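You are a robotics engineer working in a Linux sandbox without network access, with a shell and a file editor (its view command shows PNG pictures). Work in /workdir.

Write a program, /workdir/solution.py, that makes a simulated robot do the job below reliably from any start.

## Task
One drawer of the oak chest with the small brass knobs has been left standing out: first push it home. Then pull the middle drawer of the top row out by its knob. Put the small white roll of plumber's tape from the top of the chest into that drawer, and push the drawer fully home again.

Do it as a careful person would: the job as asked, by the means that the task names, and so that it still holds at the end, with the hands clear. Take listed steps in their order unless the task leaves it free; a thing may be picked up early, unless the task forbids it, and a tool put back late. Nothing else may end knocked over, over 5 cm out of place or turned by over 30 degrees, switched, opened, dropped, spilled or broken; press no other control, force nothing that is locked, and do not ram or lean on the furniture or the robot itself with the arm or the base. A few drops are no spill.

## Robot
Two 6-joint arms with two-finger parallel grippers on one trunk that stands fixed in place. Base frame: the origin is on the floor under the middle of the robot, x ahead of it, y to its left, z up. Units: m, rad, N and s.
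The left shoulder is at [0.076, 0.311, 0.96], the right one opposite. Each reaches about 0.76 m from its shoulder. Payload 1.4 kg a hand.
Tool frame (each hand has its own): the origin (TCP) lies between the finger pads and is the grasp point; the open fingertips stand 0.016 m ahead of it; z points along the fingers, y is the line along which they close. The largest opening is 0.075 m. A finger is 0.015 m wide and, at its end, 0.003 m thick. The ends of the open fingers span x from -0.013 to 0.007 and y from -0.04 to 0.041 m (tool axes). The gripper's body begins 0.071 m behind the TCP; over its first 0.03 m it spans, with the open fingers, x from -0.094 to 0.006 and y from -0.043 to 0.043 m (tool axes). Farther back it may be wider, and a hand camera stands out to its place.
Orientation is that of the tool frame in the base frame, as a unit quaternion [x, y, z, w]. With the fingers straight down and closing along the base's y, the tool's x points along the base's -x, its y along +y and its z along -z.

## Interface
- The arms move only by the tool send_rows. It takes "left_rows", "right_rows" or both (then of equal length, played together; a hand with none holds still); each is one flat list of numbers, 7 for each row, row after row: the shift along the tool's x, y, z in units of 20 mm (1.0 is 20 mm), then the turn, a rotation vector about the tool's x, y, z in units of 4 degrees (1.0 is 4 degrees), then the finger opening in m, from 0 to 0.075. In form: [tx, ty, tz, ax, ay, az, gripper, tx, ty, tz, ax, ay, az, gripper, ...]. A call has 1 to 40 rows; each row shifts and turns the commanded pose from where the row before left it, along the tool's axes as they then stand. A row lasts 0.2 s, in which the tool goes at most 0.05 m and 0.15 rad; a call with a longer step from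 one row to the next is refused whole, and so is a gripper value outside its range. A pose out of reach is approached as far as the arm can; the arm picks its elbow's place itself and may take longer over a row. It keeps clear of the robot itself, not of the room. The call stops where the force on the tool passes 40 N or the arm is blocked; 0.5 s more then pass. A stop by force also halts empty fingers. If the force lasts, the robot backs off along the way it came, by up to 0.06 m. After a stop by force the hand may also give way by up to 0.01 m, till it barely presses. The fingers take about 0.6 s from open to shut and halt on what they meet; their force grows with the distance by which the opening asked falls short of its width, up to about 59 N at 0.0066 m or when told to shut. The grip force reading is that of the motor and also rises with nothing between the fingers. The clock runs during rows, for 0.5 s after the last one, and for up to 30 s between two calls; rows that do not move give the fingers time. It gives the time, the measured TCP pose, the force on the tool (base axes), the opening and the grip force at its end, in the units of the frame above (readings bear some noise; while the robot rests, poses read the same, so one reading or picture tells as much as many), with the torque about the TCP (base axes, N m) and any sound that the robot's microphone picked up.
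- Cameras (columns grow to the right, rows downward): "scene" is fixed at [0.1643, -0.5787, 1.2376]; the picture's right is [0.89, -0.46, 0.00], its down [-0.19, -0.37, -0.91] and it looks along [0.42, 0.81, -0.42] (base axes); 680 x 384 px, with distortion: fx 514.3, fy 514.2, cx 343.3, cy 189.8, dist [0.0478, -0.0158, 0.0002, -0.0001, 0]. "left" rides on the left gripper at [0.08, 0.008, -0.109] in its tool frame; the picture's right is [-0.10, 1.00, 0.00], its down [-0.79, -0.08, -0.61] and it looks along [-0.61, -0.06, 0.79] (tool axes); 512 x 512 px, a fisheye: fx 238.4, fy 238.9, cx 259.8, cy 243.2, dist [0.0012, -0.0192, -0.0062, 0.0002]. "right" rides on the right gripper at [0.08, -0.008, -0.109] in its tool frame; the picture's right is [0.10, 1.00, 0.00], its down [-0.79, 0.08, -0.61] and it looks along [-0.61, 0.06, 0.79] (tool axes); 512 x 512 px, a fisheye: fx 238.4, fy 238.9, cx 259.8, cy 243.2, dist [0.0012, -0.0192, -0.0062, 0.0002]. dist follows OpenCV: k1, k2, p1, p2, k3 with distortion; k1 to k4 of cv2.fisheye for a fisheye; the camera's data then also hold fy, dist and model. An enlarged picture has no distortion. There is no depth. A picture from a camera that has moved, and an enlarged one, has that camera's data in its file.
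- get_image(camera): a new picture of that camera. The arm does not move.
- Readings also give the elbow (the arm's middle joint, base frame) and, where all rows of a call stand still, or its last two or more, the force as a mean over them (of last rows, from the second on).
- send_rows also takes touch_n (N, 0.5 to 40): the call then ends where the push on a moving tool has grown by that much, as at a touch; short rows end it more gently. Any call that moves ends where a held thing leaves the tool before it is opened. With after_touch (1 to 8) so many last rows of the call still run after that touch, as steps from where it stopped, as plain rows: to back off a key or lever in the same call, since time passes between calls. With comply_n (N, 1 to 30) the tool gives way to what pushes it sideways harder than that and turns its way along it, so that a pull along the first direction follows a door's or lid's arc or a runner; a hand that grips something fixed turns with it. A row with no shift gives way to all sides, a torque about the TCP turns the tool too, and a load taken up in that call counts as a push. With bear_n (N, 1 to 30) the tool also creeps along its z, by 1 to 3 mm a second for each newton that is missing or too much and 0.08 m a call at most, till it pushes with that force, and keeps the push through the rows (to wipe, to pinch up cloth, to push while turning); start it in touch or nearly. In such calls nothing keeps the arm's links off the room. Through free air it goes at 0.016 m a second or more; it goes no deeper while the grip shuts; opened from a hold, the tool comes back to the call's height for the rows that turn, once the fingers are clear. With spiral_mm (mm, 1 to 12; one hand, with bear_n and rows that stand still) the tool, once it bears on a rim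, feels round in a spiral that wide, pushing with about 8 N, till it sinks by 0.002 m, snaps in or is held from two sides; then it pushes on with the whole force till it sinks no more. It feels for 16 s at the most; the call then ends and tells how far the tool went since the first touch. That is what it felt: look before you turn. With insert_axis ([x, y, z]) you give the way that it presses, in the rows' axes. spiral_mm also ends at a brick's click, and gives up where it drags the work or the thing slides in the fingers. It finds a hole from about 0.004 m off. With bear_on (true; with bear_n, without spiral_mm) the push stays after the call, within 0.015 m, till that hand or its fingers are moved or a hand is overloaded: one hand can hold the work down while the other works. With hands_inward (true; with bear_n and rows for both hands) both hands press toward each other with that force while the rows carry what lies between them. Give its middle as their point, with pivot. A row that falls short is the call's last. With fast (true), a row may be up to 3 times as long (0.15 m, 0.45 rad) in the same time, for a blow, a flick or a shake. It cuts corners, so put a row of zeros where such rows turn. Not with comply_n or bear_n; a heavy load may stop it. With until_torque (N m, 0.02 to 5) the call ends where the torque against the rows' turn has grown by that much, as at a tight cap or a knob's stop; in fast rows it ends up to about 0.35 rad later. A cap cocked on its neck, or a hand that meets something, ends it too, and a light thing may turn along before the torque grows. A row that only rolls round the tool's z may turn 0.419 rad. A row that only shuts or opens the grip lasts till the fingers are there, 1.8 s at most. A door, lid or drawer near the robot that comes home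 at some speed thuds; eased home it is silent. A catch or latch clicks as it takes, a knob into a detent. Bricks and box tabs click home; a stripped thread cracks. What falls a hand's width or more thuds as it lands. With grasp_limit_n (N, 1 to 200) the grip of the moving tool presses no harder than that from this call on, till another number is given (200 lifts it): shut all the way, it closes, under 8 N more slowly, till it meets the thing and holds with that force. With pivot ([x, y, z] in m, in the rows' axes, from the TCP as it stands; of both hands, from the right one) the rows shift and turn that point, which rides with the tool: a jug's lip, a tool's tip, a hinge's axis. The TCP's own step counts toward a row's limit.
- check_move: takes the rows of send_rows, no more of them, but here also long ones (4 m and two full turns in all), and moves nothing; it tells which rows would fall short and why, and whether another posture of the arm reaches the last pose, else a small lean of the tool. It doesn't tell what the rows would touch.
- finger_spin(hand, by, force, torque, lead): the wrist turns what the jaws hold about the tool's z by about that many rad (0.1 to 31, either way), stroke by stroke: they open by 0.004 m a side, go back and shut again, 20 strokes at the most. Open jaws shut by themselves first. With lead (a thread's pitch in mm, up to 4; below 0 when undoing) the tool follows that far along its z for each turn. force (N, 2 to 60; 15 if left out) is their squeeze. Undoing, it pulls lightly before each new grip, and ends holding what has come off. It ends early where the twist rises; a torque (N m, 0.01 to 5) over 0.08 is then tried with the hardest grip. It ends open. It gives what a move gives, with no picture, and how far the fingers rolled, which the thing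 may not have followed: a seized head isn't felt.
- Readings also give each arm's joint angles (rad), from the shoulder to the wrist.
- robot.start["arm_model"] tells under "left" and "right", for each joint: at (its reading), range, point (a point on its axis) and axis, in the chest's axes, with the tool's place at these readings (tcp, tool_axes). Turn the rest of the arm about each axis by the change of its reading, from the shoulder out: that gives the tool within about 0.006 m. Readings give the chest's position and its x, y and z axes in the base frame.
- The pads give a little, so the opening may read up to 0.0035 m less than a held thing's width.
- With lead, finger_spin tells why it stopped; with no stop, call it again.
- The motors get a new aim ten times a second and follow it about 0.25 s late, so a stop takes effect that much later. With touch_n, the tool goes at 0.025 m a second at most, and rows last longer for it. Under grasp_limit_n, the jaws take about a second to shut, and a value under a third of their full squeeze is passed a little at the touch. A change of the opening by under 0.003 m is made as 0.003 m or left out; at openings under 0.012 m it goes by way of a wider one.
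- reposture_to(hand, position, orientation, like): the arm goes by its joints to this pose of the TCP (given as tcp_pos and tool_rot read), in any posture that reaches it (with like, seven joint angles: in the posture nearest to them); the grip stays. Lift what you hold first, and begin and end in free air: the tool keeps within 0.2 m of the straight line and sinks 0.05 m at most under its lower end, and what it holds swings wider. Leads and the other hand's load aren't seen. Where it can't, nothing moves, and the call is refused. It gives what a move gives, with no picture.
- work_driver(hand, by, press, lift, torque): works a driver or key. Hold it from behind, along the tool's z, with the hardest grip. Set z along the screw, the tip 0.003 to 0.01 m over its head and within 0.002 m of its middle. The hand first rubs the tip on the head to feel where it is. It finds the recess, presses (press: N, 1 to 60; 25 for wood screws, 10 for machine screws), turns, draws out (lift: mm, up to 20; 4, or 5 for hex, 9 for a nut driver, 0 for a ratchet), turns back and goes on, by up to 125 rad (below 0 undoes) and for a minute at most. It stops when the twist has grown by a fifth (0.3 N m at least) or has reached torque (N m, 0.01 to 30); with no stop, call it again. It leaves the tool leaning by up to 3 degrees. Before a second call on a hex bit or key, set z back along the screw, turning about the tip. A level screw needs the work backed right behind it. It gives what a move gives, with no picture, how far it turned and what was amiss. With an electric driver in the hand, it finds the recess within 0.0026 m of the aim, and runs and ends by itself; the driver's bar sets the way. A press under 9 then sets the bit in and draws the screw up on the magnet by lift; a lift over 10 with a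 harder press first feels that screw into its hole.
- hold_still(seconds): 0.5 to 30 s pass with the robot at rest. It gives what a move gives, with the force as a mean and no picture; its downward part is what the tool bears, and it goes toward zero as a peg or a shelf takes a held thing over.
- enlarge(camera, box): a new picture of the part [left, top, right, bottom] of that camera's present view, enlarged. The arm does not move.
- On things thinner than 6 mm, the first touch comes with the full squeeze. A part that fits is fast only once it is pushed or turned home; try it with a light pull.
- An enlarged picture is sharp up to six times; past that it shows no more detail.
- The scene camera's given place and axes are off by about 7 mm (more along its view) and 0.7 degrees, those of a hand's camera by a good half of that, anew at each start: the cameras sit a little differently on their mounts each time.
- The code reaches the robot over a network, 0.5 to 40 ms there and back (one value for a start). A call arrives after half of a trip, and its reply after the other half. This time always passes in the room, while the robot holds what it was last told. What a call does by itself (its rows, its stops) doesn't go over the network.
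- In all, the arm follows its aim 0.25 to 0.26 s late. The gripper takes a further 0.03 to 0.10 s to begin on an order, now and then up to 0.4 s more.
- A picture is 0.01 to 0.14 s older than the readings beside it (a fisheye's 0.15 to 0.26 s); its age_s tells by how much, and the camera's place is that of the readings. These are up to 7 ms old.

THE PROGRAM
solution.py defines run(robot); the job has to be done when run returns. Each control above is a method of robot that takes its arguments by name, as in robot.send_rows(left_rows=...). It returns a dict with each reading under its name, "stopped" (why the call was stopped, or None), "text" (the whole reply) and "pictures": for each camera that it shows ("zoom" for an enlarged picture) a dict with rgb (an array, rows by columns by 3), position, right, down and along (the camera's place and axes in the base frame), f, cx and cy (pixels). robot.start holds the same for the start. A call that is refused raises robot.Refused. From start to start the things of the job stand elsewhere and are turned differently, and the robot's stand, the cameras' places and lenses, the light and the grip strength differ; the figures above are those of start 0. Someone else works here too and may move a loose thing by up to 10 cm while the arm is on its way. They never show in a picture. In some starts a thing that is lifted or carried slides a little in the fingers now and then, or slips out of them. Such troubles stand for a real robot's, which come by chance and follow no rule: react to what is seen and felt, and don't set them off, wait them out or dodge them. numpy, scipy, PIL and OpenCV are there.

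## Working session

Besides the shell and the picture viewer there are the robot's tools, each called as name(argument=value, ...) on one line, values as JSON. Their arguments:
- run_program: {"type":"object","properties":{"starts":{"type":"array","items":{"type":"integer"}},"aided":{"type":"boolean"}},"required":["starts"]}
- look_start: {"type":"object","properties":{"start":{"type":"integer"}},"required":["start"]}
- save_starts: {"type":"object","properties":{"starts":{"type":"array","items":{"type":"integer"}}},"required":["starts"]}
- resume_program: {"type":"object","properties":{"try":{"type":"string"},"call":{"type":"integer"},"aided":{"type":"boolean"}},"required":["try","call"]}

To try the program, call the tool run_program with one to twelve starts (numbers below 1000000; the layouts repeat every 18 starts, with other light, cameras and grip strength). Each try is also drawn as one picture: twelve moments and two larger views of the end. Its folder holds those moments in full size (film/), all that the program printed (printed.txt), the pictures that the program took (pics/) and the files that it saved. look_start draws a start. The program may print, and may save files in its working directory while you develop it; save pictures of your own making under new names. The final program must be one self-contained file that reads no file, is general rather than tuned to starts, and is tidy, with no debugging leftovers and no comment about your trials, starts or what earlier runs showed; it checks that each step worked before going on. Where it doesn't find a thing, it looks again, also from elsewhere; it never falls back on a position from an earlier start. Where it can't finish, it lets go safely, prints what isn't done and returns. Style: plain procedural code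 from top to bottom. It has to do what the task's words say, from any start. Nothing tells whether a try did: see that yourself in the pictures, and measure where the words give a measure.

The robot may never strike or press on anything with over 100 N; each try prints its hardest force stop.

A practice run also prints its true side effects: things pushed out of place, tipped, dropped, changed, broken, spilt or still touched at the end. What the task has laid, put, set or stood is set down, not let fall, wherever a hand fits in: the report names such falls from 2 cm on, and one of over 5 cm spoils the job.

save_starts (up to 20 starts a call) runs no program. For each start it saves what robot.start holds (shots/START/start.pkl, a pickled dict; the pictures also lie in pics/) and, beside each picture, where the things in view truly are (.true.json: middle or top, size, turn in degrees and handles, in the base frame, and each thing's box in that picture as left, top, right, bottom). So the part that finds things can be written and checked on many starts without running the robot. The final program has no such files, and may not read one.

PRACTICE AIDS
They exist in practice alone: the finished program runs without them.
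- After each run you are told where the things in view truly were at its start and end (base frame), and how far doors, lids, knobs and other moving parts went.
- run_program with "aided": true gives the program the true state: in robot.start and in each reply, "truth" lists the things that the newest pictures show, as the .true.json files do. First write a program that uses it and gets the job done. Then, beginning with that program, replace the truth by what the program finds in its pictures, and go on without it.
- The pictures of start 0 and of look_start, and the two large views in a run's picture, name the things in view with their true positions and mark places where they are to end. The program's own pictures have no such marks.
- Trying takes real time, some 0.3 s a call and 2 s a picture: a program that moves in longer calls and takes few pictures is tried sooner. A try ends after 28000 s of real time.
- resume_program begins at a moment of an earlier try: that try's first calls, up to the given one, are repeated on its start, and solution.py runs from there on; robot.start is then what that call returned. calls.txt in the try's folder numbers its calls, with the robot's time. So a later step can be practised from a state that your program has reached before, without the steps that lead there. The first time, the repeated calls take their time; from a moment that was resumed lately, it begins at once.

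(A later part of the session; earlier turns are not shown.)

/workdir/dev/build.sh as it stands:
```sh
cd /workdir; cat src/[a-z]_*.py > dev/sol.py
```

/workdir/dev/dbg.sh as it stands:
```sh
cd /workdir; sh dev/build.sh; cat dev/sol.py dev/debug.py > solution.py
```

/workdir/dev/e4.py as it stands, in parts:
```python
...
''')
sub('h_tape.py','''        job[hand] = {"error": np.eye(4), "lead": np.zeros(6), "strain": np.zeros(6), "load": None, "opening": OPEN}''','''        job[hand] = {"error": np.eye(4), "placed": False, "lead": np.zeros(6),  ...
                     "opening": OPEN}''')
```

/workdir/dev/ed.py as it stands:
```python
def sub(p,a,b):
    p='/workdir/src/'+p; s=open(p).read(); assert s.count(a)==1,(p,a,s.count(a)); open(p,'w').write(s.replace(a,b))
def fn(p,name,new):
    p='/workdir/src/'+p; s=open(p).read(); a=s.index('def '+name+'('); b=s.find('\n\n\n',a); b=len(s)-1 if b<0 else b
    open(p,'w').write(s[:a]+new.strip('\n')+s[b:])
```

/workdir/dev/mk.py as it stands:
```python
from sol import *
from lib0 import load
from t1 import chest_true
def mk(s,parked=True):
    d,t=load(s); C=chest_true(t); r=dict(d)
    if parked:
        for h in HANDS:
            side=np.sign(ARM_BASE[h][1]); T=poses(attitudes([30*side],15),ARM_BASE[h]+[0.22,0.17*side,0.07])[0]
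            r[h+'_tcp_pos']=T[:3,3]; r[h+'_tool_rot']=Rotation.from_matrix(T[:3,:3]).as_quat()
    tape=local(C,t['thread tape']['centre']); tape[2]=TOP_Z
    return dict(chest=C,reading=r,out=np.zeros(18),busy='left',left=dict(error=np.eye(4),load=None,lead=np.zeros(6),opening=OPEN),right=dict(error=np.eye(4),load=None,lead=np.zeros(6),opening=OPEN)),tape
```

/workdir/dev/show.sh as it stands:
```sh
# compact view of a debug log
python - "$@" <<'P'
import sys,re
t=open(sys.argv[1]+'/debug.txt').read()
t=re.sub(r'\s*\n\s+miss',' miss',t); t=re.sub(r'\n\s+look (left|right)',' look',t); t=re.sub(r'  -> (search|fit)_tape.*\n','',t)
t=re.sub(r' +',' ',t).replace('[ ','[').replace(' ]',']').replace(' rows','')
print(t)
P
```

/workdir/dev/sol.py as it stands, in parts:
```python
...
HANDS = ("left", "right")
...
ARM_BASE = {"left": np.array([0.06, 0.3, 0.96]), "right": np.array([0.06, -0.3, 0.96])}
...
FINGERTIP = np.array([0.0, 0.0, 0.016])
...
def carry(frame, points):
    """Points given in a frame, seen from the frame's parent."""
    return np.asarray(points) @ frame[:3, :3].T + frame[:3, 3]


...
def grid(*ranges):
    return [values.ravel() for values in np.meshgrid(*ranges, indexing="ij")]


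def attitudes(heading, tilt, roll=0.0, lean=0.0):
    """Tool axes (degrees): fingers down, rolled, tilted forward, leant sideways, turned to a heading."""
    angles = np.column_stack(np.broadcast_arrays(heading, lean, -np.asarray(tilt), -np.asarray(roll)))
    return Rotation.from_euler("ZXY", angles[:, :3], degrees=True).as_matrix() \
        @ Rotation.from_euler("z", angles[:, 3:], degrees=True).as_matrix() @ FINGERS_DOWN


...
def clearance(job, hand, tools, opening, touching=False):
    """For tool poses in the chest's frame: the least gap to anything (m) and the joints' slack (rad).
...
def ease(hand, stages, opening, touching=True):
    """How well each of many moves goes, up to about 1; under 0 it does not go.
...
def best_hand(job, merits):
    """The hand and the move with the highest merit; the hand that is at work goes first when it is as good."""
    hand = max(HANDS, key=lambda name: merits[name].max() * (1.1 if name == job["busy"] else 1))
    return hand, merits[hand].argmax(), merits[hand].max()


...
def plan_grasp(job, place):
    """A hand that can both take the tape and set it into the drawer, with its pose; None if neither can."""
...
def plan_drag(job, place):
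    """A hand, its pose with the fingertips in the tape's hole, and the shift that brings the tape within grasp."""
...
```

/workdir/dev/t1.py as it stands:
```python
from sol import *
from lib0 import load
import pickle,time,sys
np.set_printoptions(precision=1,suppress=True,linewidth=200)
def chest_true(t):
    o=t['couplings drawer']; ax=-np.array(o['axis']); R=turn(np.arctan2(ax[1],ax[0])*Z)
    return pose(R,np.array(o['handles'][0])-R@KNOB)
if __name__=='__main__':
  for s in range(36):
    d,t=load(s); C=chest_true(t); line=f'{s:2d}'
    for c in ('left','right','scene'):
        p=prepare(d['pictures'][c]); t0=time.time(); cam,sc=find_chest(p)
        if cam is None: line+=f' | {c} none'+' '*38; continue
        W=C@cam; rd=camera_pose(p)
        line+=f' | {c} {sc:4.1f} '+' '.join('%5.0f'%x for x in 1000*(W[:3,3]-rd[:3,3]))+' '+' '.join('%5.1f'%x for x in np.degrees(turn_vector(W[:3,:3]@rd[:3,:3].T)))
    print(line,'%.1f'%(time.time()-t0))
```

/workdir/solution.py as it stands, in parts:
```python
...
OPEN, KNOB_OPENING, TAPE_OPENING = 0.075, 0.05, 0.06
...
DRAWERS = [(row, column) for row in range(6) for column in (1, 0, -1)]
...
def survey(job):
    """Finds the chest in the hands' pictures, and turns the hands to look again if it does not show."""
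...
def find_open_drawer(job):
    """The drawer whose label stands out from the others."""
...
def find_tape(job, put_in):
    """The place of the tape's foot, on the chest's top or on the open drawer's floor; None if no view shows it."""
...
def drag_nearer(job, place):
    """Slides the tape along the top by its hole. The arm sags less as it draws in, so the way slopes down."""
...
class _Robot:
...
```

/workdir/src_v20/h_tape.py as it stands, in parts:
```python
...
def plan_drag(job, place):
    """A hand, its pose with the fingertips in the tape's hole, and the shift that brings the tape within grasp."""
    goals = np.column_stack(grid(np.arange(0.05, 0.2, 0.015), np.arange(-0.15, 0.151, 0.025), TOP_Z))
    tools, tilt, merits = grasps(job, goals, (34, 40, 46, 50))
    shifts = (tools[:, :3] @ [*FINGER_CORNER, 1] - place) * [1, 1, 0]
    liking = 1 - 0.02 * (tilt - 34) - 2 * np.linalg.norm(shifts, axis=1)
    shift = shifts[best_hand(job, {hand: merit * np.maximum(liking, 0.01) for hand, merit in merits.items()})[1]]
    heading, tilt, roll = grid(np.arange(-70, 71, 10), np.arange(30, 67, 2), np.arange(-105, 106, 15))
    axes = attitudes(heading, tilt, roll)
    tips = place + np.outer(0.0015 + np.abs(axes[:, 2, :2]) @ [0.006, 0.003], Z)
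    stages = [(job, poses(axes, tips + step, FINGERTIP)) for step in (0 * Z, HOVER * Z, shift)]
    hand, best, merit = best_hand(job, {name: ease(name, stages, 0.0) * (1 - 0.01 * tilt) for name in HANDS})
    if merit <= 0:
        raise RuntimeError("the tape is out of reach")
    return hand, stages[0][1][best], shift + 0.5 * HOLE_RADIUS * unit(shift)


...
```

run_program(starts=[71,79,82,69,68,91], aided=true)

```text
start 71: the program ran to its end; ended at 182 s after 109 calls; force stops 0; side effects: none; picture: runs/021_start71/film.png
truly, at the start (base frame, m): elbows drawer middle [0.539, 0.167, 0.765], slid to 0.12 (shut 0.0, open 0.2); couplings drawer middle [0.659, -0.05, 0.765], slid to 0.0 (shut 0.0, open 0.2); thread tape middle [0.611, 0.104, 0.866], turned 52.0 degrees; pipe caps drawer middle [0.659, -0.267, 0.765], slid to 0.0 (shut 0.0, open 0.2); brackets drawer middle [0.659, -0.267, 0.655], slid to 0.0 (shut 0.0, open 0.2); knobs drawer middle [0.659, -0.05, 0.655], slid to 0.0 (shut 0.0, open 0.2); line drawer middle [0.659, -0.267, 0.545], slid to 0.0 (shut 0.0, open 0.2)
truly, at the end (base frame, m): elbows drawer middle [0.659, 0.167, 0.765], slid to -0.0 (shut 0.0, open 0.2); couplings drawer middle [0.659, -0.05, 0.765], slid to -0.0 (shut 0.0, open 0.2); thread tape middle [0.693, -0.031, 0.742], turned -28.0 degrees
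truly, parts that move: elbows drawer slides from 0 (shut) to 200 (open) mm: 120 at the start, -0 to 120 on the way, -0 at the end; couplings drawer slides from 0 (shut) to 200 (open) mm: 0 at the start, 0 to 184.2 on the way, -0 at the end; pipe caps drawer slides from 0 (shut) to 200 (open) mm: 0 at the start, 0 to 0 on the way, 0 at the end; brackets drawer slides from 0 (shut) to 200 (open) mm: 0 at the start, 0 to 0 on the way, 0 at the end; knobs drawer slides from 0 (shut) to 200 (open) mm: 0 at the start, 0 to 0 on the way, 0 at the end; line drawer slides from 0 (shut) to 200 (open) mm: 0 at the start, 0 to 0 on the way, 0 at the end; hinges drawer slides from 0 (shut) to 200 (open) mm: 0 at the start, 0 to 0 on the way, 0 at the end; bobbers drawer slides from 0 (shut) to 200 (open) mm: 0 at the start, 0 to 0 on the way, 0 at the end

start 79: the program ran to its end; ended at 196 s after 114 calls; force stops 0; side effects: none; picture: runs/021_start79/film.png
truly, at the start (base frame, m): elbows drawer middle [0.334, 0.57, 0.765], slid to 0.12 (shut 0.0, open 0.2); couplings drawer middle [0.572, 0.501, 0.765], slid to 0.0 (shut 0.0, open 0.2); thread tape middle [0.68, 0.504, 0.866], turned -163.0 degrees; copper elbow middle [0.333, 0.506, 0.744], turned -39.0 degrees; copper elbow middle [0.297, 0.544, 0.744], turned -53.0 degrees; copper elbow middle [0.253, 0.579, 0.744], turned -38.0 degrees; copper elbow middle [0.35, 0.593, 0.744], turned -50.0 degrees; copper elbow middle [0.308, 0.635, 0.744], turned -60.0 degrees; hinges drawer middle [0.418, 0.655, 0.655], slid to 0.0 (shut 0.0, open 0.2)
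truly, at the end (base frame, m): elbows drawer middle [0.418, 0.655, 0.765], slid to -0.0 (shut 0.0, open 0.2); couplings drawer middle [0.572, 0.501, 0.765], slid to -0.0 (shut 0.0, open 0.2); thread tape middle [0.568, 0.526, 0.742], turned 94.0 degrees; copper coupling middle [0.475, 0.516, 0.751], turned -57.0 degrees; copper coupling middle [0.494, 0.493, 0.751], turned -42.0 degrees; copper coupling middle [0.516, 0.469, 0.751], turned -53.0 degrees; copper coupling middle [0.542, 0.449, 0.751], turned -38.0 degrees; copper coupling middle [0.568, 0.431, 0.751], turned -50.0 degrees
truly, parts that move: elbows drawer slides from 0 (shut) to 200 (open) mm: 120 at the start, -0 to 120 on the way, -0 at the end; couplings drawer slides from 0 (shut) to 200 (open) mm: 0 at the start, 0 to 191.2 on the way, -0 at the end; hinges drawer slides from 0 (shut) to 200 (open) mm: 0 at the start, 0 to 0 on the way, 0 at the end; bobbers drawer slides from 0 (shut) to 200 (open) mm: 0 at the start, 0 to 0 on the way, 0 at the end; knobs drawer slides from 0 (shut) to 200 (open) mm: 0 at the start, 0 to 0 on the way, 0 at the end; corks drawer slides from 0 (shut) to 200 (open) mm: 0 at the start, 0 to 0 on the way, 0 at the end; sinkers drawer slides from 0 (shut) to 200 (open) mm: 0 at the start, 0 to 0 on the way, 0 at the end; pipe caps drawer slides from 0 (shut) to 200 (open) mm: 0 at the start, 0 to 0 on the way, 0 at the end

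start 82: the program ran to its end; ended at 259 s after 156 calls; force stops 0; side effects: none; picture: runs/021_start82/film.png
truly, at the start (base frame, m): elbows drawer middle [0.489, 0.167, 0.765], slid to 0.12 (shut 0.0, open 0.2); couplings drawer middle [0.609, -0.05, 0.765], slid to 0.0 (shut 0.0, open 0.2); thread tape middle [0.671, -0.128, 0.866], turned -174.0 degrees; copper elbow middle [0.439, 0.231, 0.744], turned -83.0 degrees; pipe caps drawer middle [0.609, -0.267, 0.765], slid to 0.0 (shut 0.0, open 0.2); copper elbow middle [0.445, 0.174, 0.744], turned -98.0 degrees; copper elbow middle [0.517, 0.231, 0.744], turned -105.0 degrees
truly, at the end (base frame, m): elbows drawer middle [0.609, 0.167, 0.765], slid to -0.0 (shut 0.0, open 0.2); couplings drawer middle [0.609, -0.05, 0.765], slid to -0.0 (shut 0.0, open 0.2); thread tape middle [0.619, -0.072, 0.742], turned -20.0 degrees
truly, parts that move: elbows drawer slides from 0 (shut) to 200 (open) mm: 120 at the start, -0 to 120 on the way, -0 at the end; couplings drawer slides from 0 (shut) to 200 (open) mm: 0 at the start, 0 to 188.4 on the way, -0 at the end; pipe caps drawer slides from 0 (shut) to 200 (open) mm: 0 at the start, 0 to 0 on the way, 0 at the end; knobs drawer slides from 0 (shut) to 200 (open) mm: 0 at the start, 0 to 0 on the way, 0 at the end; hinges drawer slides from 0 (shut) to 200 (open) mm: 0 at the start, 0 to 0 on the way, 0 at the end; bobbers drawer slides from 0 (shut) to 200 (open) mm: 0 at the start, 0 to 0 on the way, 0 at the end; sinkers drawer slides from 0 (shut) to 200 (open) mm: 0 at the start, 0 to 0 on the way, 0 at the end; corks drawer slides from 0 (shut) to 200 (open) mm: 0 at the start, 0 to 0 on the way, 0 at the end

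start 69: the program ran to its end; ended at 203 s after 128 calls; force stops 0; side effects: thread tape was dropped, not set down; thread tape was let fall 15 cm into its place; picture: runs/021_start69/film.png
truly, at the start (base frame, m): elbows drawer middle [0.589, 0.217, 0.765], slid to 0.12 (shut 0.0, open 0.2); couplings drawer middle [0.709, 0.0, 0.765], slid to 0.0 (shut 0.0, open 0.2); thread tape middle [0.64, 0.1, 0.866], turned -83.0 degrees; copper elbow middle [0.617, 0.222, 0.744], turned -95.0 degrees
truly, at the end (base frame, m): elbows drawer middle [0.709, 0.217, 0.765], slid to -0.0 (shut 0.0, open 0.2); couplings drawer middle [0.709, 0.0, 0.765], slid to -0.0 (shut 0.0, open 0.2); thread tape middle [0.754, 0.038, 0.742], turned -147.0 degrees
truly, parts that move: elbows drawer slides from 0 (shut) to 200 (open) mm: 120 at the start, -0 to 120 on the way, -0 at the end; couplings drawer slides from 0 (shut) to 200 (open) mm: 0 at the start, 0 to 189.3 on the way, -0 at the end; pipe caps drawer slides from 0 (shut) to 200 (open) mm: 0 at the start, 0 to 0 on the way, 0 at the end; knobs drawer slides from 0 (shut) to 200 (open) mm: 0 at the start, 0 to 0 on the way, 0 at the end; hinges drawer slides from 0 (shut) to 200 (open) mm: 0 at the start, 0 to 0 on the way, 0 at the end; bobbers drawer slides from 0 (shut) to 200 (open) mm: 0 at the start, 0 to 0 on the way, 0 at the end; sinkers drawer slides from 0 (shut) to 200 (open) mm: 0 at the start, 0 to 0 on the way, 0 at the end; corks drawer slides from 0 (shut) to 200 (open) mm: 0 at the start, 0 to 0 on the way, 0 at the end

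start 68: the program ran to its end; ended at 161 s after 92 calls; force stops 0; side effects: thread tape was dropped, not set down; thread tape was let fall 6 cm into its place; picture: runs/021_start68/film.png
truly, at the start (base frame, m): elbows drawer middle [0.589, 0.167, 0.765], slid to 0.12 (shut 0.0, open 0.2); couplings drawer middle [0.709, -0.05, 0.765], slid to 0.0 (shut 0.0, open 0.2); thread tape middle [0.656, 0.073, 0.866], turned 30.0 degrees; pipe caps drawer middle [0.709, -0.267, 0.765], slid to 0.0 (shut 0.0, open 0.2); copper elbow middle [0.543, 0.122, 0.744], turned -84.0 degrees; brackets drawer middle [0.709, -0.267, 0.655], slid to 0.0 (shut 0.0, open 0.2); copper elbow middle [0.617, 0.172, 0.744], turned -95.0 degrees; copper elbow middle [0.617, 0.231, 0.744], turned -105.0 degrees
truly, at the end (base frame, m): elbows drawer middle [0.709, 0.167, 0.765], slid to -0.0 (shut 0.0, open 0.2); couplings drawer middle [0.709, -0.05, 0.765], slid to -0.0 (shut 0.0, open 0.2); thread tape middle [0.743, -0.019, 0.742], turned -40.0 degrees
truly, parts that move: elbows drawer slides from 0 (shut) to 200 (open) mm: 120 at the start, -0 to 120 on the way, -0 at the end; couplings drawer slides from 0 (shut) to 200 (open) mm: 0 at the start, 0 to 191.2 on the way, -0 at the end; pipe caps drawer slides from 0 (shut) to 200 (open) mm: 0 at the start, 0 to 0 on the way, 0 at the end; brackets drawer slides from 0 (shut) to 200 (open) mm: 0 at the start, 0 to 0 on the way, 0 at the end; knobs drawer slides from 0 (shut) to 200 (open) mm: 0 at the start, 0 to 0 on the way, 0 at the end; hinges drawer slides from 0 (shut) to 200 (open) mm: 0 at the start, 0 to 0 on the way, 0 at the end; bobbers drawer slides from 0 (shut) to 200 (open) mm: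 0 at the start, 0 to 0 on the way, 0 at the end; sinkers drawer slides from 0 (shut) to 200 (open) mm: 0 at the start, 0 to 0 on the way, 0 at the end

start 91: the program ran to its end; ended at 244 s after 145 calls; force stops 0; side effects: none; picture: runs/021_start91/film.png
truly, at the start (base frame, m): elbows drawer middle [0.439, 0.117, 0.765], slid to 0.12 (shut 0.0, open 0.2); couplings drawer middle [0.559, -0.1, 0.765], slid to 0.0 (shut 0.0, open 0.2); thread tape middle [0.558, 0.065, 0.866], turned 154.0 degrees; copper elbow middle [0.388, 0.181, 0.744], turned -83.0 degrees; copper elbow middle [0.395, 0.125, 0.744], turned -98.0 degrees; copper elbow middle [0.393, 0.072, 0.744], turned -84.0 degrees; copper elbow middle [0.467, 0.122, 0.744], turned -95.0 degrees; copper elbow middle [0.467, 0.181, 0.744], turned -105.0 degrees
truly, at the end (base frame, m): elbows drawer middle [0.559, 0.117, 0.765], slid to -0.0 (shut 0.0, open 0.2); couplings drawer middle [0.559, -0.1, 0.765], slid to 0.0001 (shut 0.0, open 0.2); thread tape middle [0.554, -0.123, 0.742], turned 180.0 degrees; couplings drawer compartment top [0.605, -0.1, 0.736], turned -90.0 degrees; pipe caps drawer middle [0.559, -0.317, 0.765], slid to 0.0 (shut 0.0, open 0.2)
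truly, parts that move: elbows drawer slides from 0 (shut) to 200 (open) mm: 120 at the start, -0 to 120 on the way, -0 at the end; couplings drawer slides from 0 (shut) to 200 (open) mm: 0 at the start, 0 to 148.4 on the way, 0.1 at the end; pipe caps drawer slides from 0 (shut) to 200 (open) mm: 0 at the start, 0 to 0 on the way, 0 at the end; hinges drawer slides from 0 (shut) to 200 (open) mm: 0 at the start, 0 to 0 on the way, 0 at the end; knobs drawer slides from 0 (shut) to 200 (open) mm: 0 at the start, 0 to 0 on the way, 0 at the end; bobbers drawer slides from 0 (shut) to 200 (open) mm: 0 at the start, 0 to 0 on the way, 0 at the end; sinkers drawer slides from 0 (shut) to 200 (open) mm: 0 at the start, 0 to 0 on the way, 0 at the end; corks drawer slides from 0 (shut) to 200 (open) mm: 0 at the start, 0 to 0 on the way, 0 at the end
```

```bash
cd /workdir; for s in 69 82 91; do echo "#### $s"; cat runs/021_start$s/printed.txt; sh dev/show.sh runs/021_start$s | sed -n '/== set_into_drawer/,/== push_home 1/p' | sed -e 's/ miss.*//' | cut -c1-150 | head -75; done; sh dev/show.sh runs/021_start71 | sed -n '/== pull_out/,/== put_tape/p' | cut -c1-170
```

```text
#### 69
== set_into_drawer left
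 -> plan_release <[-60.5 23.2 767.4] h-80 t36 r10> 0.7856
== travel left <[-60.5 23.2 926.4] h-80 t36 r10> 0.0800
 #102 154.0 l 11 <[-45.3 33.4 915.8] h-64 t36 r7> w50.7 F[4.1 -2.3 -0.6] 
 #103 155.2 l 1 <[-45.5 33. 917.] h-64 t36 r7> w55.6 F[6.6 -3.1 0.6] ['heard: thud']
 #104 159.1 l 3 <[-45.8 33.4 917.] h-64 t36 r7> w0.0 F[5.6 -1.8 -0.2] 
== DROP 3
 #105 160.7 l 3 <[-61.5 22.5 937.9] h-80 t38 r11> w0.0 F[3.4 -1.6 -0.4]
 #106 162.1 l 2 <[-62.6 22.8 939.4] h-80 t37 r11> w0.0 F[-4.9 2.4 -1.1]
 #107 163.4 l 2 <[-59.2 20.4 928.] h-80 t36 r10> w0.0 F[-4.9 2.5 -0.2]
== let_go left 0.0600
 #108 165.3 l 3 <[-56.8 19.4 926.3] h-80 t37 r11> w60.5 F[2.5 -1.5 2.7] 
 #109 166.5 l 1 <[-56.8 19.4 926.3] h-80 t37 r11> w60.5 F[2.5 -1.2 1.9]
 -> set_into_drawer False
 #110 get_image elb -0.0 cou 0.1893 TAPE [-40.3 38. 742.] tilt 0 look labels 1 used [0.8 -0.2 0.1 0. -0.1 0.2]
 #111 enlarge elb -0.0 cou 0.1893 TAPE [-40.3 38. 742.] tilt 0
 -> look_closely [-38.2 37.3 736.]
 -> find_tape [-38.2 37.3 736.]
== push_home 1
#### 82
== set_into_drawer right
 -> plan_release <[-64.4 -22.6 762.7] h90 t35 r0> 0.9489
== travel right <[-64.4 -22.6 921.7] h90 t35 r0> 0.0800
 #104 163.5 r 7 <[5.8 -23.7 921.2] h53 t36 r-0> w51.0 F[3.7 1.9 -0.5] 
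 #105 165.7 r 1 <[5.2 -22.8 920.6] h53 t36 r-0> w55.9 F[-0.1 -1.1 0.2] 
 #106 169.2 r 3 <[5.3 -22.9 920.6] h53 t36 r-0> w0.0 F[0.3 -0.1 -0.6] 
== DROP 2
 #107 171.6 r 7 <[-65.1 -25.3 923.4] h89 t35 r-0> w0.0 F[4.1 1.1 0.5]
== let_go right 0.0600
 #108 174.2 r 3 <[-64.9 -25.7 923.1] h89 t35 r-0> w59.7 F[0.6 -0.5 0.] 
 #109 175.4 r 1 <[-64.9 -25.7 923.1] h89 t35 r-0> w59.7 F[0.9 -1.3 0.1]
 -> set_into_drawer False
 #110 get_image elb -0.0 cou 0.1884 TAPE [12.6 -28. 866.] tilt 0 look labels 0 UNUSED [0. 0. 0. 0. 0. 0.]
 #111 enlarge elb -0.0 cou 0.1884 TAPE [12.6 -28. 866.] tilt 0
 -> look_closely [11.7 -26.9 859.1]
 -> find_tape [11.7 -26.9 860.]
 -> plan_release <[-65.5 23.9 764.4] h-90 t35 r-0> 0.8662
 -> plan_release <[-65.5 -21.7 763.3] h90 t30 r0> 0.9651
 -> plan_grasp right <[10.3 -26.9 878.4] h-0 t28 r0>
== take_tape right <[10.3 -26.9 878.4] h-0 t28 r0> [11.7 -26.9 860.]
== travel right <[-59.7 -26.9 938.4] h-0 t28 r0>
 #112 182.7 r 15 <[-60.5 -31.4 938.6] h0 t27 r1> w74.8 F[-2.7 -3.6 -1.1]
 #113 183.8 r 1 <[-60.4 -26.6 938.4] h0 t28 r0> w74.8 F[-1.6 -3.6 -1.6]
 #114 get_image elb -0.0 cou 0.1884 TAPE [12.6 -28. 866.] tilt 0 look labels 5 used [0.4 -0.6 0. 0. -0. -0.]
 #115 enlarge elb -0.0 cou 0.1884 TAPE [12.6 -28. 866.] tilt 0
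 -> look_closely [13.9 -28. 858.6]
 #116 186.7 r 8 <[3. -27. 907.4] h-0 t28 r-0> w74.8 F[-5.2 -4. -0.5]
 #117 get_image elb -0.0 cou 0.1884 TAPE [12.6 -28. 866.] tilt 0 look labels 3 used [-0.1 0.6 0.1 0. 0. 0.1]
 #118 enlarge elb -0.0 cou 0.1884 TAPE [12.6 -28. 866.] tilt 0
 -> look_closely [14.1 -28.3 858.4]
 #119 188.6 r 3 <[14.6 -28.6 897.5] h0 t28 r0> w74.8 F[-4.8 -2.5 -0.7]
 #120 190.3 r 4 <[14.4 -26.6 878.1] h0 t28 r0> w74.8 F[-0.2 -0.2 1.6]
 #121 191.5 r 1 <[14.4 -28.9 877.4] h-0 t28 r0> w74.8 F[2.1 1.3 0.4]
 #122 194.1 r 3 <[14.4 -29.9 877.3] h-0 t28 r-0> w51.0 F[-0.2 0.8 0.6] 
 #123 195.8 r 4 <[11.2 -27.3 907.5] h1 t27 r-0> w51.0 F[-0.4 0.9 -1.9]
 #124 196.9 r 1 <[14.1 -28.9 912.] h0 t28 r0> w51.0 F[4.4 2.9 0.3]
 -> take_tape True
== set_into_drawer right
 -> plan_release <[-71.8 -19.8 763.7] h100 t30 r0> 0.9178
== travel right <[-71.8 -19.8 922.7] h100 t30 r0> 0.0800
 #125 202.9 r 16 <[-75.8 -21.7 925.6] h100 t31 r-1> w51.0 F[-3.5 -1.9 -1.3]
 #126 204.1 r 1 <[-71.4 -20.2 923.7] h100 t30 r-0> w51.0 F[-4.6 -2.8 -2.4]
 #127 205.8 r 4 <[-70.8 -20. 887.4] h100 t30 r-0> w51.0 F[-0.2 -0.3 0.7]
 #128 207.8 r 5 <[-71.6 -20.4 845.7] h100 t30 r-0> w51.0 F[-1. -0.2 2.1]
 #129 209.5 r 4 <[-72.5 -20.1 810.] h100 t30 r-0> w51.0 F[0.3 -1.2 2.2]
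 #130 211.3 r 4 <[-73.5 -20.9 768.7] h100 t30 r1> w51.0 F[-1.4 -0.2 1.7]
 #131 212.8 r 3 <[-74.3 -21.6 756.1] h100 t30 r1> w51.0 F[0.2 0.1 1.2]
 #132 214.4 r 3 <[-71.8 -19.7 753.5] h100 t30 r0> w51.0 F[-1.3 -2. 5.5]
== let_go right 0.0600
 #133 216.6 r 3 <[-71.7 -20. 754.2] h100 t30 r0> w59.9 F[0.2 -1. 1.] 
 #134 218.1 r 3 <[-76. -22.9 775.1] h100 t30 r2> w59.9 F[-0.1 -0.1 -1.8]
 #135 219.8 r 4 <[-71.4 -19.7 821.] h99 t30 r-0> w59.9 F[-0.8 -0.6 -1.7]
 #136 221.4 r 3 <[-71.1 -20.9 855.9] h99 t30 r0> w59.9 F[-0.8 -0.4 -1.4]
 #137 223.0 r 3 <[-71.5 -18.7 890.4] h100 t30 r0> w59.9 F[1.5 -0.4 -1.6]
 #138 224.5 r 3 <[-71.1 -20.3 922.3] h99 t30 r0> w59.9 F[-0.1 0.8 -0.5]
 -> set_into_drawer True
 #139 get_image elb -0.0 cou 0.1884 TAPE [-75.4 -22. 742.] tilt 0 look labels 0 UNUSED [0. 0. 0. 0. 0. 0.]
 #140 enlarge elb -0.0 cou 0.1884 TAPE [-75.4 -22. 742.] tilt 0
 -> look_closely [-74.8 -20.5 736.4]
 -> find_tape [-74.8 -20.5 736.]
== push_home 1
#### 91
== set_into_drawer left
 -> plan_release <[-52.9 0.9 765.6] h-10 t36 r10> 0.3012
== travel left <[-52.9 0.9 924.6] h-10 t36 r10> 0.0800
 #82 136.2 l 10 <[47.3 78.9 918.] h-14 t37 r7> w50.8 F[-3.2 3. -2.7] 
 #83 137.6 l 1 <[48.3 78.6 919.1] h-14 t37 r7> w55.6 F[5.7 -2.8 -0.7] 
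 #84 141.3 l 3 <[48.4 78.7 921.2] h-14 t37 r7> w0.0 F[-0.9 0.9 -1.1] 
== DROP 2
 #85 144.1 l 9 <[-51.8 1. 933.6] h-10 t38 r10> w0.0 F[-3.7 6.3 -2.]
 #86 145.3 l 1 <[-51.5 1.8 924.4] h-10 t36 r10> w0.0 F[-4.8 6.4 -2.2]
== let_go left 0.0600
 #87 147.2 l 3 <[-51.8 1.6 924.5] h-10 t36 r10> w59.9 F[-2.4 5. -2.7] 
 #88 148.4 l 1 <[-51.8 1.6 924.5] h-10 t36 r10> w59.9 F[-4.1 6.1 -1.9]
 -> set_into_drawer False
 #89 get_image elb -0.0 cou 0.1484 TAPE [48.6 81. 866.] tilt 0 look labels 4 used [-0.9 -1.2 -0.5 -0. -0. -0.1]
 #90 enlarge elb -0.0 cou 0.1484 TAPE [48.6 81. 866.] tilt 0
 -> look_closely [50.6 80.8 858.7]
 -> find_tape [50.6 80.8 860.]
 -> plan_release <[-52.6 18. 767.3] h0 t36 r10> 0.3360
 -> plan_release <[-52.6 -38. 767.3] h-0 t36 r-10> 0.3360
 -> plan_grasp left <[49.3 81.1 878.4] h-10 t28 r0>
== take_tape left <[49.3 81.1 878.4] h-10 t28 r0> [50.6 80.8 860.]
== travel left <[-19.7 93.2 938.4] h-10 t28 r0>
 #91 152.4 l 4 <[-19.7 94.5 940.4] h-10 t28 r-0> w74.9 F[3. -3.7 0.4]
 #92 get_image elb -0.0 cou 0.1484 TAPE [48.6 81. 866.] tilt 0 look labels 7 used [-0.5 -1. -0.3 -0. -0. 0.]
 #93 enlarge elb -0.0 cou 0.1484 TAPE [48.6 81. 866.] tilt 0
 -> look_closely [50.8 80.8 859.1]
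 #94 155.1 l 7 <[39.7 82.9 910.9] h-10 t28 r-0> w74.9 F[-5.5 4.4 -1.1]
 #95 156.2 l 1 <[38.4 81.8 906.3] h-10 t28 r0> w74.9 F[-2.5 2.6 -0.1]
 #96 get_image elb -0.0 cou 0.1484 TAPE [48.6 81. 866.] tilt 0 look labels 3 used [0. -0.6 -0.1 -0. 0. 0.]
 #97 enlarge elb -0.0 cou 0.1484 TAPE [48.6 81. 866.] tilt 0
 -> look_closely [51. 80.2 858.7]
 #98 158.2 l 3 <[50.8 78.2 895.1] h-10 t28 r0> w74.9 F[-3. 1.8 -0.4]
 #99 159.3 l 1 <[47.5 82.1 889.6] h-10 t27 r1> w74.9 F[3.2 -2.8 -0.1]
 #100 160.7 l 2 <[51.4 80.6 895.7] h-10 t28 r-1> w74.9 F[-1.4 -0.7 -1.6]
 #101 161.8 l 1 <[49.5 81.1 899.9] h-10 t28 r-0> w74.9 F[6.5 -4.9 1.3]
 #102 163.6 l 4 <[50.9 80.4 881.8] h-10 t29 r-0> w74.9 F[1.5 -1.3 1.]
 #103 164.8 l 1 <[48.2 81.5 877.7] h-10 t28 r0> w74.9 F[-1.7 1.8 -0.2]
 #104 165.9 l 1 <[50. 80.8 877.5] h-10 t28 r0> w74.9 F[-5.7 5.4 -0.3]
 #105 168.7 l 3 <[52.6 78.6 878.3] h-10 t29 r-0> w50.0 F[-1.2 0.7 1.] 
 #106 170.5 l 4 <[48.6 81.1 910.6] h-10 t28 r0> w50.0 F[-4. 3.2 -1.6]
 -> take_tape True
== set_into_drawer left
 -> plan_release <[-49.6 -19. 768.9] h10 t36 r-10> 0.2776
== travel left <[-49.6 -19. 927.9] h10 t36 r-10> 0.0800
 #107 174.0 l 9 <[-46.4 -16.8 923.7] h10 t37 r-9> w50.0 F[-4.2 6.9 -1.7]
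 #108 175.1 l 1 <[-49.1 -18.1 931.8] h10 t36 r-10> w50.0 F[-3.7 5.9 -3.]
 #109 177.1 l 5 <[-49.4 -19. 890.8] h10 t36 r-10> w50.0 F[0.9 -0.4 0.8]
 #110 178.9 l 4 <[-48.5 -19.3 850.2] h10 t36 r-10> w50.0 F[0.1 -0.2 2.]
 #111 180.6 l 4 <[-50.8 -17. 809.7] h10 t36 r-9> w50.0 F[0.5 0.1 2.1]
 #112 181.8 l 1 <[-50.9 -17.1 811.1] h10 t36 r-10> w50.0 F[0.2 1.3 -1.2]
 #113 182.9 l 1 <[-49.2 -19.1 814.1] h10 t36 r-10> w50.0 F[-1.1 1.4 -2.4]
 #114 184.7 l 4 <[-50. -19.3 775.4] h10 t36 r-10> w50.0 F[1.4 -1. 1.1]
 #115 186.3 l 3 <[-52.3 -16.3 761.5] h10 t36 r-10> w50.0 F[-1.3 0.9 1.1]
 #116 187.8 l 3 <[-47.6 -20.8 758.] h10 t37 r-11> w50.0 F[-2.1 2.5 2.7]
== let_go left 0.0600
 #117 189.4 l 3 <[-46.5 -22.6 758.4] h10 t37 r-12> w59.9 F[0.5 -0.7 3.7] 
 #118 190.9 l 3 <[-48.9 -19. 780.] h10 t36 r-10> w60.1 F[0.2 0.1 -1.5]
 #119 192.7 l 4 <[-46.6 -23.9 822.1] h10 t37 r-12> w60.1 F[1.5 -1.7 -2.5]
 #120 194.3 l 3 <[-46.6 -23.3 857.9] h10 t37 r-12> w60.1 F[-0.4 0.4 -2.5]
 #121 195.8 l 3 <[-45.2 -23.6 892.7] h10 t37 r-12> w60.1 F[3.2 -5.6 -1.3]
 #122 197.4 l 3 <[-46.9 -23.5 922.8] h10 t38 r-12> w60.1 F[0.1 0.5 -2.8]
 -> set_into_drawer True
 #123 get_image elb -0.0 cou 0.1484 TAPE [-50.4 -23. 742.] tilt 0 look labels 3 used [-0.3 -0.1 -0.6 -0. -0. -0.]
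 #124 enlarge elb -0.0 cou 0.1484 TAPE [-50.4 -23. 742.] tilt 0
 -> look_closely [-47.7 -22.7 734.1]
 -> find_tape [-47.7 -22.7 736.]
== push_home 1
== pull_out 
 -> plan_pull right <[-26. 0. 764.5] h-0 t60 r0> 0.1817
== travel right <[-86. 0. 764.5] h-0 t60 r0>
 #19 32.9 r 6 <[-84. -0.2 765.8] h-0 t61 r0> w49.6 F[1. 1.9 -2.8] miss [2. -0.2 1.3 0.4 -0.6 -0.] slack 0.68
 #20 get_image elb -0.0 cou 0.0 TAPE [56. 154. 866.] tilt 0 look labels 9 used [-0.6 0.5 0.1 0.1 0. 0.]
 #21 34.6 r 3 <[-52.6 1.3 769.] h-0 t61 r1> w49.6 F[-2.9 -1.5 1.7] miss [3.4 1.3 4.5 0.8 -1. -0.1] slack 0.71
 #22 35.8 r 1 <[-56.4 0.9 765.3] h0 t60 r0> w49.6 F[-1.9 -2.8 1.9] miss [-0.4 0.9 0.7 0. 0. 0.] slack 0.71
 #23 37.5 r 4 <[-26.3 -0.2 763.7] h0 t60 r-0> w49.6 F[-3.7 -1.5 1.8] miss [-0.3 -0.2 -0.8 -0.2 0.3 0.2] slack 0.71
 #24 get_image elb -0.0 cou 0.0 TAPE [56. 154. 866.] tilt 0 look labels 7 used [-0.5 1.2 0.5 0.2 -0. 0.]
 #25 39.5 r 3 <[-27. -0.3 762.7] h-0 t60 r-0> w23.2 F[-2.1 -0.4 1.6] 
 #26 44.2 r 19 <[-204.2 2.1 763.3] h1 t60 r1> w23.2 F[7.4 4.6 -6.] miss [7.5 2.4 0.6 0.8 -0.3 0.6] slack 0.50
 #27 45.7 r 3 <[-212.4 2. 763.3] h0 t60 r1> w23.2 F[7.2 0.8 -7.2] miss [-0.6 2.3 0.6 0.8 0.2 0.4] slack 0.49
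 #28 46.9 r 1 <[-210.9 0.9 763.3] h0 t59 r1> w23.2 F[-0.4 0.6 1.7] miss [-4.8 -5.4 -1.1 -1.5 0.2 -1.1] slack 0.49
 #29 48.6 r 3 <[-211. 1.1 763.1] h0 t59 r1> w50.5 F[-0.8 0.7 -0.3] 
 #30 50.7 r 6 <[-211.6 0.9 823.6] h1 t59 r1> w50.5 F[-0.2 0.1 -3.3] miss [-0.6 -0.2 0.5 0.2 0. 0.5] slack 0.50
 #31 get_image elb -0.0 cou 0.1842 TAPE [56.8 154. 866.] tilt 0 look labels 9 used [-0.2 -0.5 -0.4 -0. -0. -0.]
 -> measure_drawer 0.1846
== put_tape_away 
```

```bash
cd /workdir; sh dev/dbg.sh; cd dev; cat > t46.py <<'E'
from mk import *
from multiprocessing import Pool
def one(s):
    job,tape=mk(s); job['out'][1]=0.147 if s==1 else 0.185; job['busy']='right'; o=f'{s:2d} {np.round(1000*tape[:2])} '
    for r in (0.06,0.1):
        for a in np.radians(np.arange(0,360,45)):
            p=tape+r*np.array([np.cos(a),np.sin(a),0])
            if not(0.03<p[0]<0.27): o+='.'; continue
            if plan_grasp(job,p)[0]: o+='g'; continue
            try: plan_drag(job,p); o+='d'
            except RuntimeError: o+='X'
        o+=' '
    return o
if __name__=='__main__':
    print('\n'.join(Pool(2).map(one,range(18))))
E
export OMP_NUM_THREADS=1; time python t46.py; cd ..; python - <<'E'
import re,glob
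import numpy as np
for d in sorted(glob.glob('runs/01[1-8]_*')+glob.glob('runs/02[01]_*')):
    try: t=open(d+'/debug.txt').read()
    except: continue
    ev=re.findall(r'(-> find_tape \[[^\]]*\]|== drag_nearer|-> take_tape False|w0\.0|== DROP)',t.split('== put_tape_away')[-1])
    last=None; touched=False
    for e in ev:
        if e.startswith('-> find'):
            p=np.array([float(x) for x in e[14:-1].split()])
            if last is not None and not touched and p[2]>800: print(d,last,p,np.round(np.linalg.norm(p-last)))
            last=p; touched=False
        elif e in('w0.0','== DROP'): touched=True
E
```

```text
 0 [37. 10.] ddd...gd XXd...gd 
 1 [103. 165.] gggggggg gggg.ggg 
 2 [117.  19.] Xdddggdd XXdg.gdd 
 3 [178. -74.] gggggggg .ddggggg 
 4 [116. -70.] dddggggd XXdg.ggd 
 5 [ 66. 157.] ggg...gg dgg...gd 
 6 [211. -37.] .XdddddX ..ddggd. 
 7 [182. -75.] ddggggdd .dggggdd 
 8 [103. -30.] dddggggd XXdg.ggd 
 9 [ 39. 151.] ggg...gg ggg...gg 
10 [166. -78.] ddgggggg ddgggggd 
11 [90. 79.] XXXd.ddX XXX...dX 
12 [110. 131.] ddggggdd Xdgg.gdd 
13 [148. -78.] XXddggdd XXdgggdX 
14 [ 51. 123.] dgg...gd ddg...gd 
15 [ 35. 100.] ggg...gg dgg...gd 
16 [102. 132.] ddggggdd Xdgg.gdd 
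17 [ 56. 154.] ggg...gg dgg...gd 
runs/011_start13 [145. -76. 860.] [157.  -4. 860.] 73.0
runs/014_start37 [100. 164. 860.] [ 82. 242. 860.] 80.0
runs/015_start39 [172. -70. 860.] [ 130. -127.  860.] 71.0
runs/015_start39 [ 142. -121.  860.] [ 115. -124.  860.] 27.0
runs/015_start39 [  97. -118.  860.] [  82. -163.  860.] 47.0
runs/015_start50 [ 49. 122. 860.] [ 82.  65. 860.] 66.0
runs/016_start39 [179.6 -72.1 860. ] [149.8 -44.2 860. ] 41.0
runs/018_start62 [105.2 -29.3 860. ] [155.4 -73.3 860. ] 67.0
runs/020_start70 [103.9 131.9 860. ] [ 72.3 186.4 860. ] 63.0
runs/020_start75 [178.1 -72.6 860. ] [ 232.6 -105.4  860. ] 64.0
runs/021_start69 [ 36.5  99.8 860. ] [ 92.4  26.6 860. ] 92.0
runs/021_start82 [167.7 -77.5 860. ] [197.7  -7.9 860. ] 76.0
runs/021_start91 [108. 167. 860.] [176.3 177.7 860. ] 69.0
real	1m6.208s
user	1m52.562s
sys	0m5.609s
```

```bash
cd /workdir/dev; cat > t47.py <<'E'
from mk import *
def dist(job,p): return min(np.linalg.norm((carry(job['chest'],p)-ARM_BASE[h])[:2]) for h in HANDS)
print([round(dist(*mk(s)),3).item() for s in range(18)])
for s,a,b in [(13,(145,-76),(157,-4)),(1,(100,164),(82,242)),(3,(172,-70),(130,-127)),(14,(49,122),(82,65)),(3,(179,-72),(150,-44)),(8,(105,-29),(155,-73)),(16,(104,132),(72,186)),(3,(178,-73),(233,-105)),(15,(36,100),(92,27)),(10,(168,-77),(198,-8)),(1,(108,167),(176,178))]:
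    job,_=mk(s); print(s,*['%.3f'%dist(job,np.r_[p,860]/1000) for p in (a,b)])
job,tape=mk(11); job['out'][1]=0.185
for dx in np.arange(0,0.05,0.005):
    p=tape+dx*X
    try: h,T,sh=plan_drag(job,p); print('%.3f'%dist(job,p),h,np.degrees(np.arccos(-T[2,2])).round(),clearance(job,h,T[None],0,True))
    except RuntimeError: print('%.3f'%dist(job,p),'X')
E
python t47.py; cd ..; sh dev/show.sh runs/020_start83 | sed -n '/== drag_nearer/,/== take_tape/p' | cut -c1-170
```

```text
[0.683, 0.551, 0.715, 0.592, 0.685, 0.593, 0.737, 0.653, 0.684, 0.57, 0.635, 0.737, 0.676, 0.714, 0.638, 0.614, 0.668, 0.585]
13 0.712 0.744
1 0.548 0.502
3 0.593 0.525
14 0.636 0.689
3 0.594 0.610
8 0.687 0.722
16 0.670 0.627
3 0.593 0.588
15 0.614 0.693
10 0.637 0.687
1 0.554 0.613
0.737 right 66.0 (array([0.]), array([0.1]))
0.741 right 64.0 (array([0.]), array([0.1]))
0.746 X
0.751 X
0.755 X
0.760 X
0.765 X
0.769 X
0.774 X
0.779 X
== drag_nearer [94.1 80. 860.]
 -> plan_drag right <[79.5 80. 870.7] h-90 t66 r66> [-46.4 -189.6 0.]
== travel right <[9.5 80. 960.7] h-90 t66 r66>
 #40 70.3 r 16 <[2.9 79.1 952.4] h-88 t65 r65> w74.9 F[-5.8 -4. -0.5] miss [-6.6 -0.9 -8.4 -1.2 0.7 -0.3] slack 0.19
 #41 71.7 r 2 <[10. 82.6 963.8] h-91 t66 r66> w74.9 F[-5.6 -3.8 0.5] miss [0.5 2.6 3. 0.2 -0.4 0.] slack 0.18
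 #42 get_image look labels 0 UNUSED [0. 0. 0. 0. 0. 0.]
 #43 enlarge 
 -> look_closely [93. 77.9 856.9]
 #44 74.3 r 7 <[72.1 77.4 930.7] h-92 t67 r67> w74.9 F[-8.9 -4.6 0.6] miss [3.7 -0.5 3.1 0.8 -0.7 -0.2] slack 0.14
 #45 75.5 r 1 <[69.4 78.2 927.6] h-90 t66 r66> w74.9 F[5.3 3.5 -0.1] miss [1. 0.3 0. -0.2 0.4 -0.] slack 0.14
 #46 get_image look labels 0 UNUSED [0. 0. 0. 0. 0. 0.]
 #47 enlarge 
 -> look_closely [92.8 80.3 858.1]
 #48 77.7 r 3 <[67.5 76.8 921.] h-88 t65 r65> w0.0 F[-2.2 -1.3 -2.] 
 #49 79.5 r 4 <[80.2 80.3 892.] h-91 t66 r66> w0.0 F[-7.6 -3.7 0.2] miss [2.1 0. 3.2 0.5 -0.1 -0.1] slack 0.09
 #50 80.6 r 1 <[78. 80.5 882.9] h-90 t66 r66> w0.0 F[6.3 2.8 -1.2] miss [-0.2 0.2 -5.9 -0.2 0. 0.1] slack 0.11
 #51 81.8 r 1 <[79.2 79.9 895.] h-91 t67 r67> w0.0 F[-0.6 -1.2 -1.9] miss [1. -0.4 6.2 0.5 -0.7 -0.2] slack 0.11
 #52 82.9 r 1 <[77.8 82.4 893.7] h-90 t67 r67> w0.0 F[4.9 2.9 -0.9] miss [-0.3 2.1 4.9 0.2 -0.6 0.3] slack 0.11
 #53 84.9 r 5 <[79.8 78.5 874.8] h-91 t66 r66> w0.0 F[-3.8 -1.5 3.3] miss [1.6 -1.8 6. 0.2 -0.3 -0.4] slack 0.11
 #54 86.3 r 2 <[79.9 81.8 874.3] h-92 t67 r67> w0.0 F[-7.9 -4.3 2.3] miss [1.8 1.6 5.5 0.7 -1. -0.] slack 0.11
 #55 87.5 r 1 <[80.4 79.7 874.4] h-91 t67 r67> w0.0 F[0.7 1.7 3.] miss [2.3 -0.5 5.6 0.5 -1.1 -0.1] slack 0.12
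 #56 88.6 r 1 <[78.9 82.2 874.3] h-92 t66 r66> w0.0 F[-7.5 -5.2 2.5] miss [0.8 1.9 5.5 0.8 -0.5 -0.1] slack 0.11
 #57 94.8 r 26 <[32.5 -107. 877.6] h-91 t67 r67> w0.0 F[4.5 0.7 -0.4] miss [0.9 2.3 10.7 0.5 -0.8 0.4] slack 0.36
 #58 97.0 r 6 <[30.8 -109. 920.4] h-89 t64 r64> w0.0 F[0.4 -0.4 -3.] miss [-1.8 -2. -17.2 -0.6 2.9 0.] slack 0.36
 #59 98.3 r 2 <[33.3 -107.6 938.3] h-90 t67 r67> w0.0 F[3.3 0.7 -1.3] miss [0.7 -0.7 0.7 -0.5 0.1 -0.2] slack 0.36
 #60 get_image look labels 2 used [-0.5 -1.1 0.1 -0.1 -0.4 -0.1]
 #61 enlarge 
 -> look_closely [47.9 -95.6 859.]
 -> find_tape [47.9 -95.6 860.]
 -> plan_release <[-64.1 -23.9 769.8] h70 t36 r-10> 0.6425
 -> plan_grasp right <[40.3 -96.9 876.6] h10 t50 r0>
== take_tape right <[40.3 -96.9 876.6] h10 t50 r0> [47.9 -95.6 860.]
```

```bash
cd /workdir/dev; cat > e7.py <<'E'
from ed import *
sub('h_tape.py','''    """A hand, its pose with the fingertips in the tape's hole, and the shift that brings the tape within grasp."""''',
'''    """A hand, its pose with the fingertips in the tape's hole, and the shift that brings the tape within grasp.

    At the end of the arm's reach, the fingertips stop short and rest on the tape's near rim."""''')
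sub('h_tape.py','''    heading, tilt, roll = grid(np.arange(-70, 71, 10), np.arange(30, 67, 2), np.arange(-105, 106, 15))
    axes = attitudes(heading, tilt, roll)
    tips = place + np.outer(0.0015 + np.abs(axes[:, 2, :2]) @ [0.006, 0.003], Z)
''','''    heading, tilt, roll, short = grid(np.arange(-70, 71, 10), np.arange(30, 73, 2), np.arange(-105, 106, 15), (0, 0.01, 0.02))
    axes = attitudes(heading, tilt, roll)
    tips = place + np.outer(0.0015 + np.abs(axes[:, 2, :2]) @ [0.006, 0.003], Z) - short[:, None] * axes[:, :, 2]
''')
sub('h_tape.py','''    hand, best, merit = best_hand(job, {name: ease(name, stages, 0.0) * (1 - 0.01 * tilt) for name in HANDS})
''','''    liking = (1 - 0.01 * tilt) * (1 - 40 * short)
    hand, best, merit = best_hand(job, {name: ease(name, stages, 0.0) * liking for name in HANDS})
''')
E
python e7.py; sh build.sh; cat > t47.py <<'E'
from mk import *
import time
def dist(job,p): return min(np.linalg.norm((carry(job['chest'],p)-ARM_BASE[h])[:2]) for h in HANDS)
for s in (11,6):
  job,tape=mk(s); job['out'][1]=0.185; job['busy']='right'
  for dx in np.arange(-0.02,0.05,0.005):
    p=tape+dx*X; t0=time.time()
    try: h,T,sh=plan_drag(job,p); g,sl=clearance(job,h,T[None],0,True); print('%.3f'%dist(job,p),h,np.degrees(np.arccos(-T[2,2])).round(),np.degrees(np.arcsin(T[2,1])).round(),np.round(1000*(carry(T,FINGERTIP)-p)),round(1000*g[0]),sl.round(2),np.round(1000*sh),'%.1f s'%(time.time()-t0))
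    except RuntimeError: print('%.3f'%dist(job,p),'X')
E
python t47.py
```

```text
0.718 right 60.0 -60.0 [0. 0. 4.] 15 [0.2] [ -21. -189.    0.] 0.3 s
0.723 right 60.0 60.0 [0. 0. 4.] 15 [0.1] [ -26. -189.    0.] 0.3 s
0.727 right 64.0 60.0 [0. 0. 6.] 13 [0.1] [ -32. -189.    0.] 0.2 s
0.732 right 62.0 62.0 [-9. -2.  9.] 16 [0.2] [ -37. -189.    0.] 0.2 s
0.737 right 66.0 62.0 [-9. -2. 10.] 16 [0.2] [ -42. -189.    0.] 0.2 s
0.741 right 66.0 62.0 [-9. -2. 10.] 15 [0.1] [ -47. -189.    0.] 0.2 s
0.746 right 68.0 68.0 [-9.  0.  8.] 10 [0.1] [ -53. -188.    0.] 0.2 s
0.751 right 64.0 -60.0 [-8. -4. 10.] 6 [0.1] [ -58. -188.    0.] 0.1 s
0.755 right 68.0 68.0 [-19.   0.  12.] 12 [0.1] [ -63. -188.    0.] 0.1 s
0.760 right 66.0 66.0 [-18.  -3.  12.] 9 [0.1] [ -68. -188.    0.] 0.1 s
0.765 left 66.0 -66.0 [-17.   6.  12.] 9 [0.2] [ -74. -188.    0.] 0.1 s
0.769 left 66.0 -66.0 [-17.   6.  12.] 9 [0.2] [ -79. -188.    0.] 0.1 s
0.774 left 66.0 -66.0 [-17.   6.  12.] 9 [0.1] [ -84. -188.    0.] 0.1 s
0.779 left 66.0 -66.0 [-17.   6.  12.] 9 [0.1] [ -89. -188.    0.] 0.1 s
0.783 left 68.0 68.0 [-14.  12.  12.] 5 [0.1] [ -94. -188.    0.] 0.1 s
0.718 right 54.0 54.0 [0. 0. 4.] 20 [0.2] [-135.  -67.    0.] 0.3 s
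0.723 right 54.0 -54.0 [0. 0. 4.] 20 [0.2] [-140.  -67.    0.] 0.3 s
0.728 right 56.0 56.0 [0. 0. 4.] 18 [0.2] [-145.  -67.    0.] 0.3 s
0.733 right 56.0 -56.0 [0. 0. 4.] 18 [0.2] [-150.  -67.    0.] 0.3 s
0.737 right 58.0 -58.0 [0. 0. 4.] 15 [0.2] [-155.  -67.    0.] 0.3 s
0.742 right 58.0 -58.0 [-7. -4.  9.] 20 [0.2] [-160.  -67.    0.] 0.2 s
0.747 right 60.0 60.0 [-9.  0.  9.] 16 [0.2] [-165.  -67.    0.] 0.2 s
0.752 right 60.0 -60.0 [-8. -4.  9.] 16 [0.2] [-170.  -67.    0.] 0.2 s
0.757 right 62.0 -62.0 [-8. -4.  9.] 12 [0.2] [-175.  -66.    0.] 0.2 s
0.761 right 62.0 -62.0 [-8. -4.  9.] 12 [0.1] [-180.  -66.    0.] 0.2 s
0.766 right 64.0 -64.0 [-8. -4.  9.] 9 [0.1] [-185.  -66.    0.] 0.2 s
0.771 right 64.0 -64.0 [-8. -4.  9.] 9 [0.1] [-190.  -66.    0.] 0.2 s
0.776 right 64.0 -64.0 [-16.  -9.  13.] 13 [0.1] [-195.  -66.    0.] 0.2 s
0.781 right 66.0 -66.0 [-16.  -9.  12.] 9 [0.1] [-200.  -66.    0.] 0.2 s
0.785 right 68.0 -68.0 [-16.  -9.  12.] 5 [0.1] [-205.  -66.    0.] 0.2 s
```

```bash
cd /workdir; sh dev/dbg.sh; sed -i 's/np.arange(30, 73, 2), np.arange(-105, 106, 15), (0, 0.01, 0.02))/np.arange(64, 73, 2), np.arange(-105, 106, 15), (0.02,))/' solution.py; grep -n "(0.02,))" solution.py; cat >> solution.py <<'E'

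def run(robot):
    robot = _Robot(robot)
    job = {"robot": robot, "reading": robot.start, "chest": np.eye(4), "out": np.zeros(len(DRAWERS)), "looks": [], "busy": None}
    for hand in HANDS:
        job[hand] = {"error": np.eye(4), "placed": False, "lead": np.zeros(6), "strain": np.zeros(6), "load": None, "opening": OPEN}
    survey(job); find_open_drawer(job)
    for _ in range(3):
        place = find_tape(job, False)
        if plan_grasp(job, place)[0]: break
        drag_nearer(job, place)
E
```

```text
1127:    heading, tilt, roll, short = grid(np.arange(-70, 71, 10), np.arange(64, 73, 2), np.arange(-105, 106, 15), (0.02,))
```

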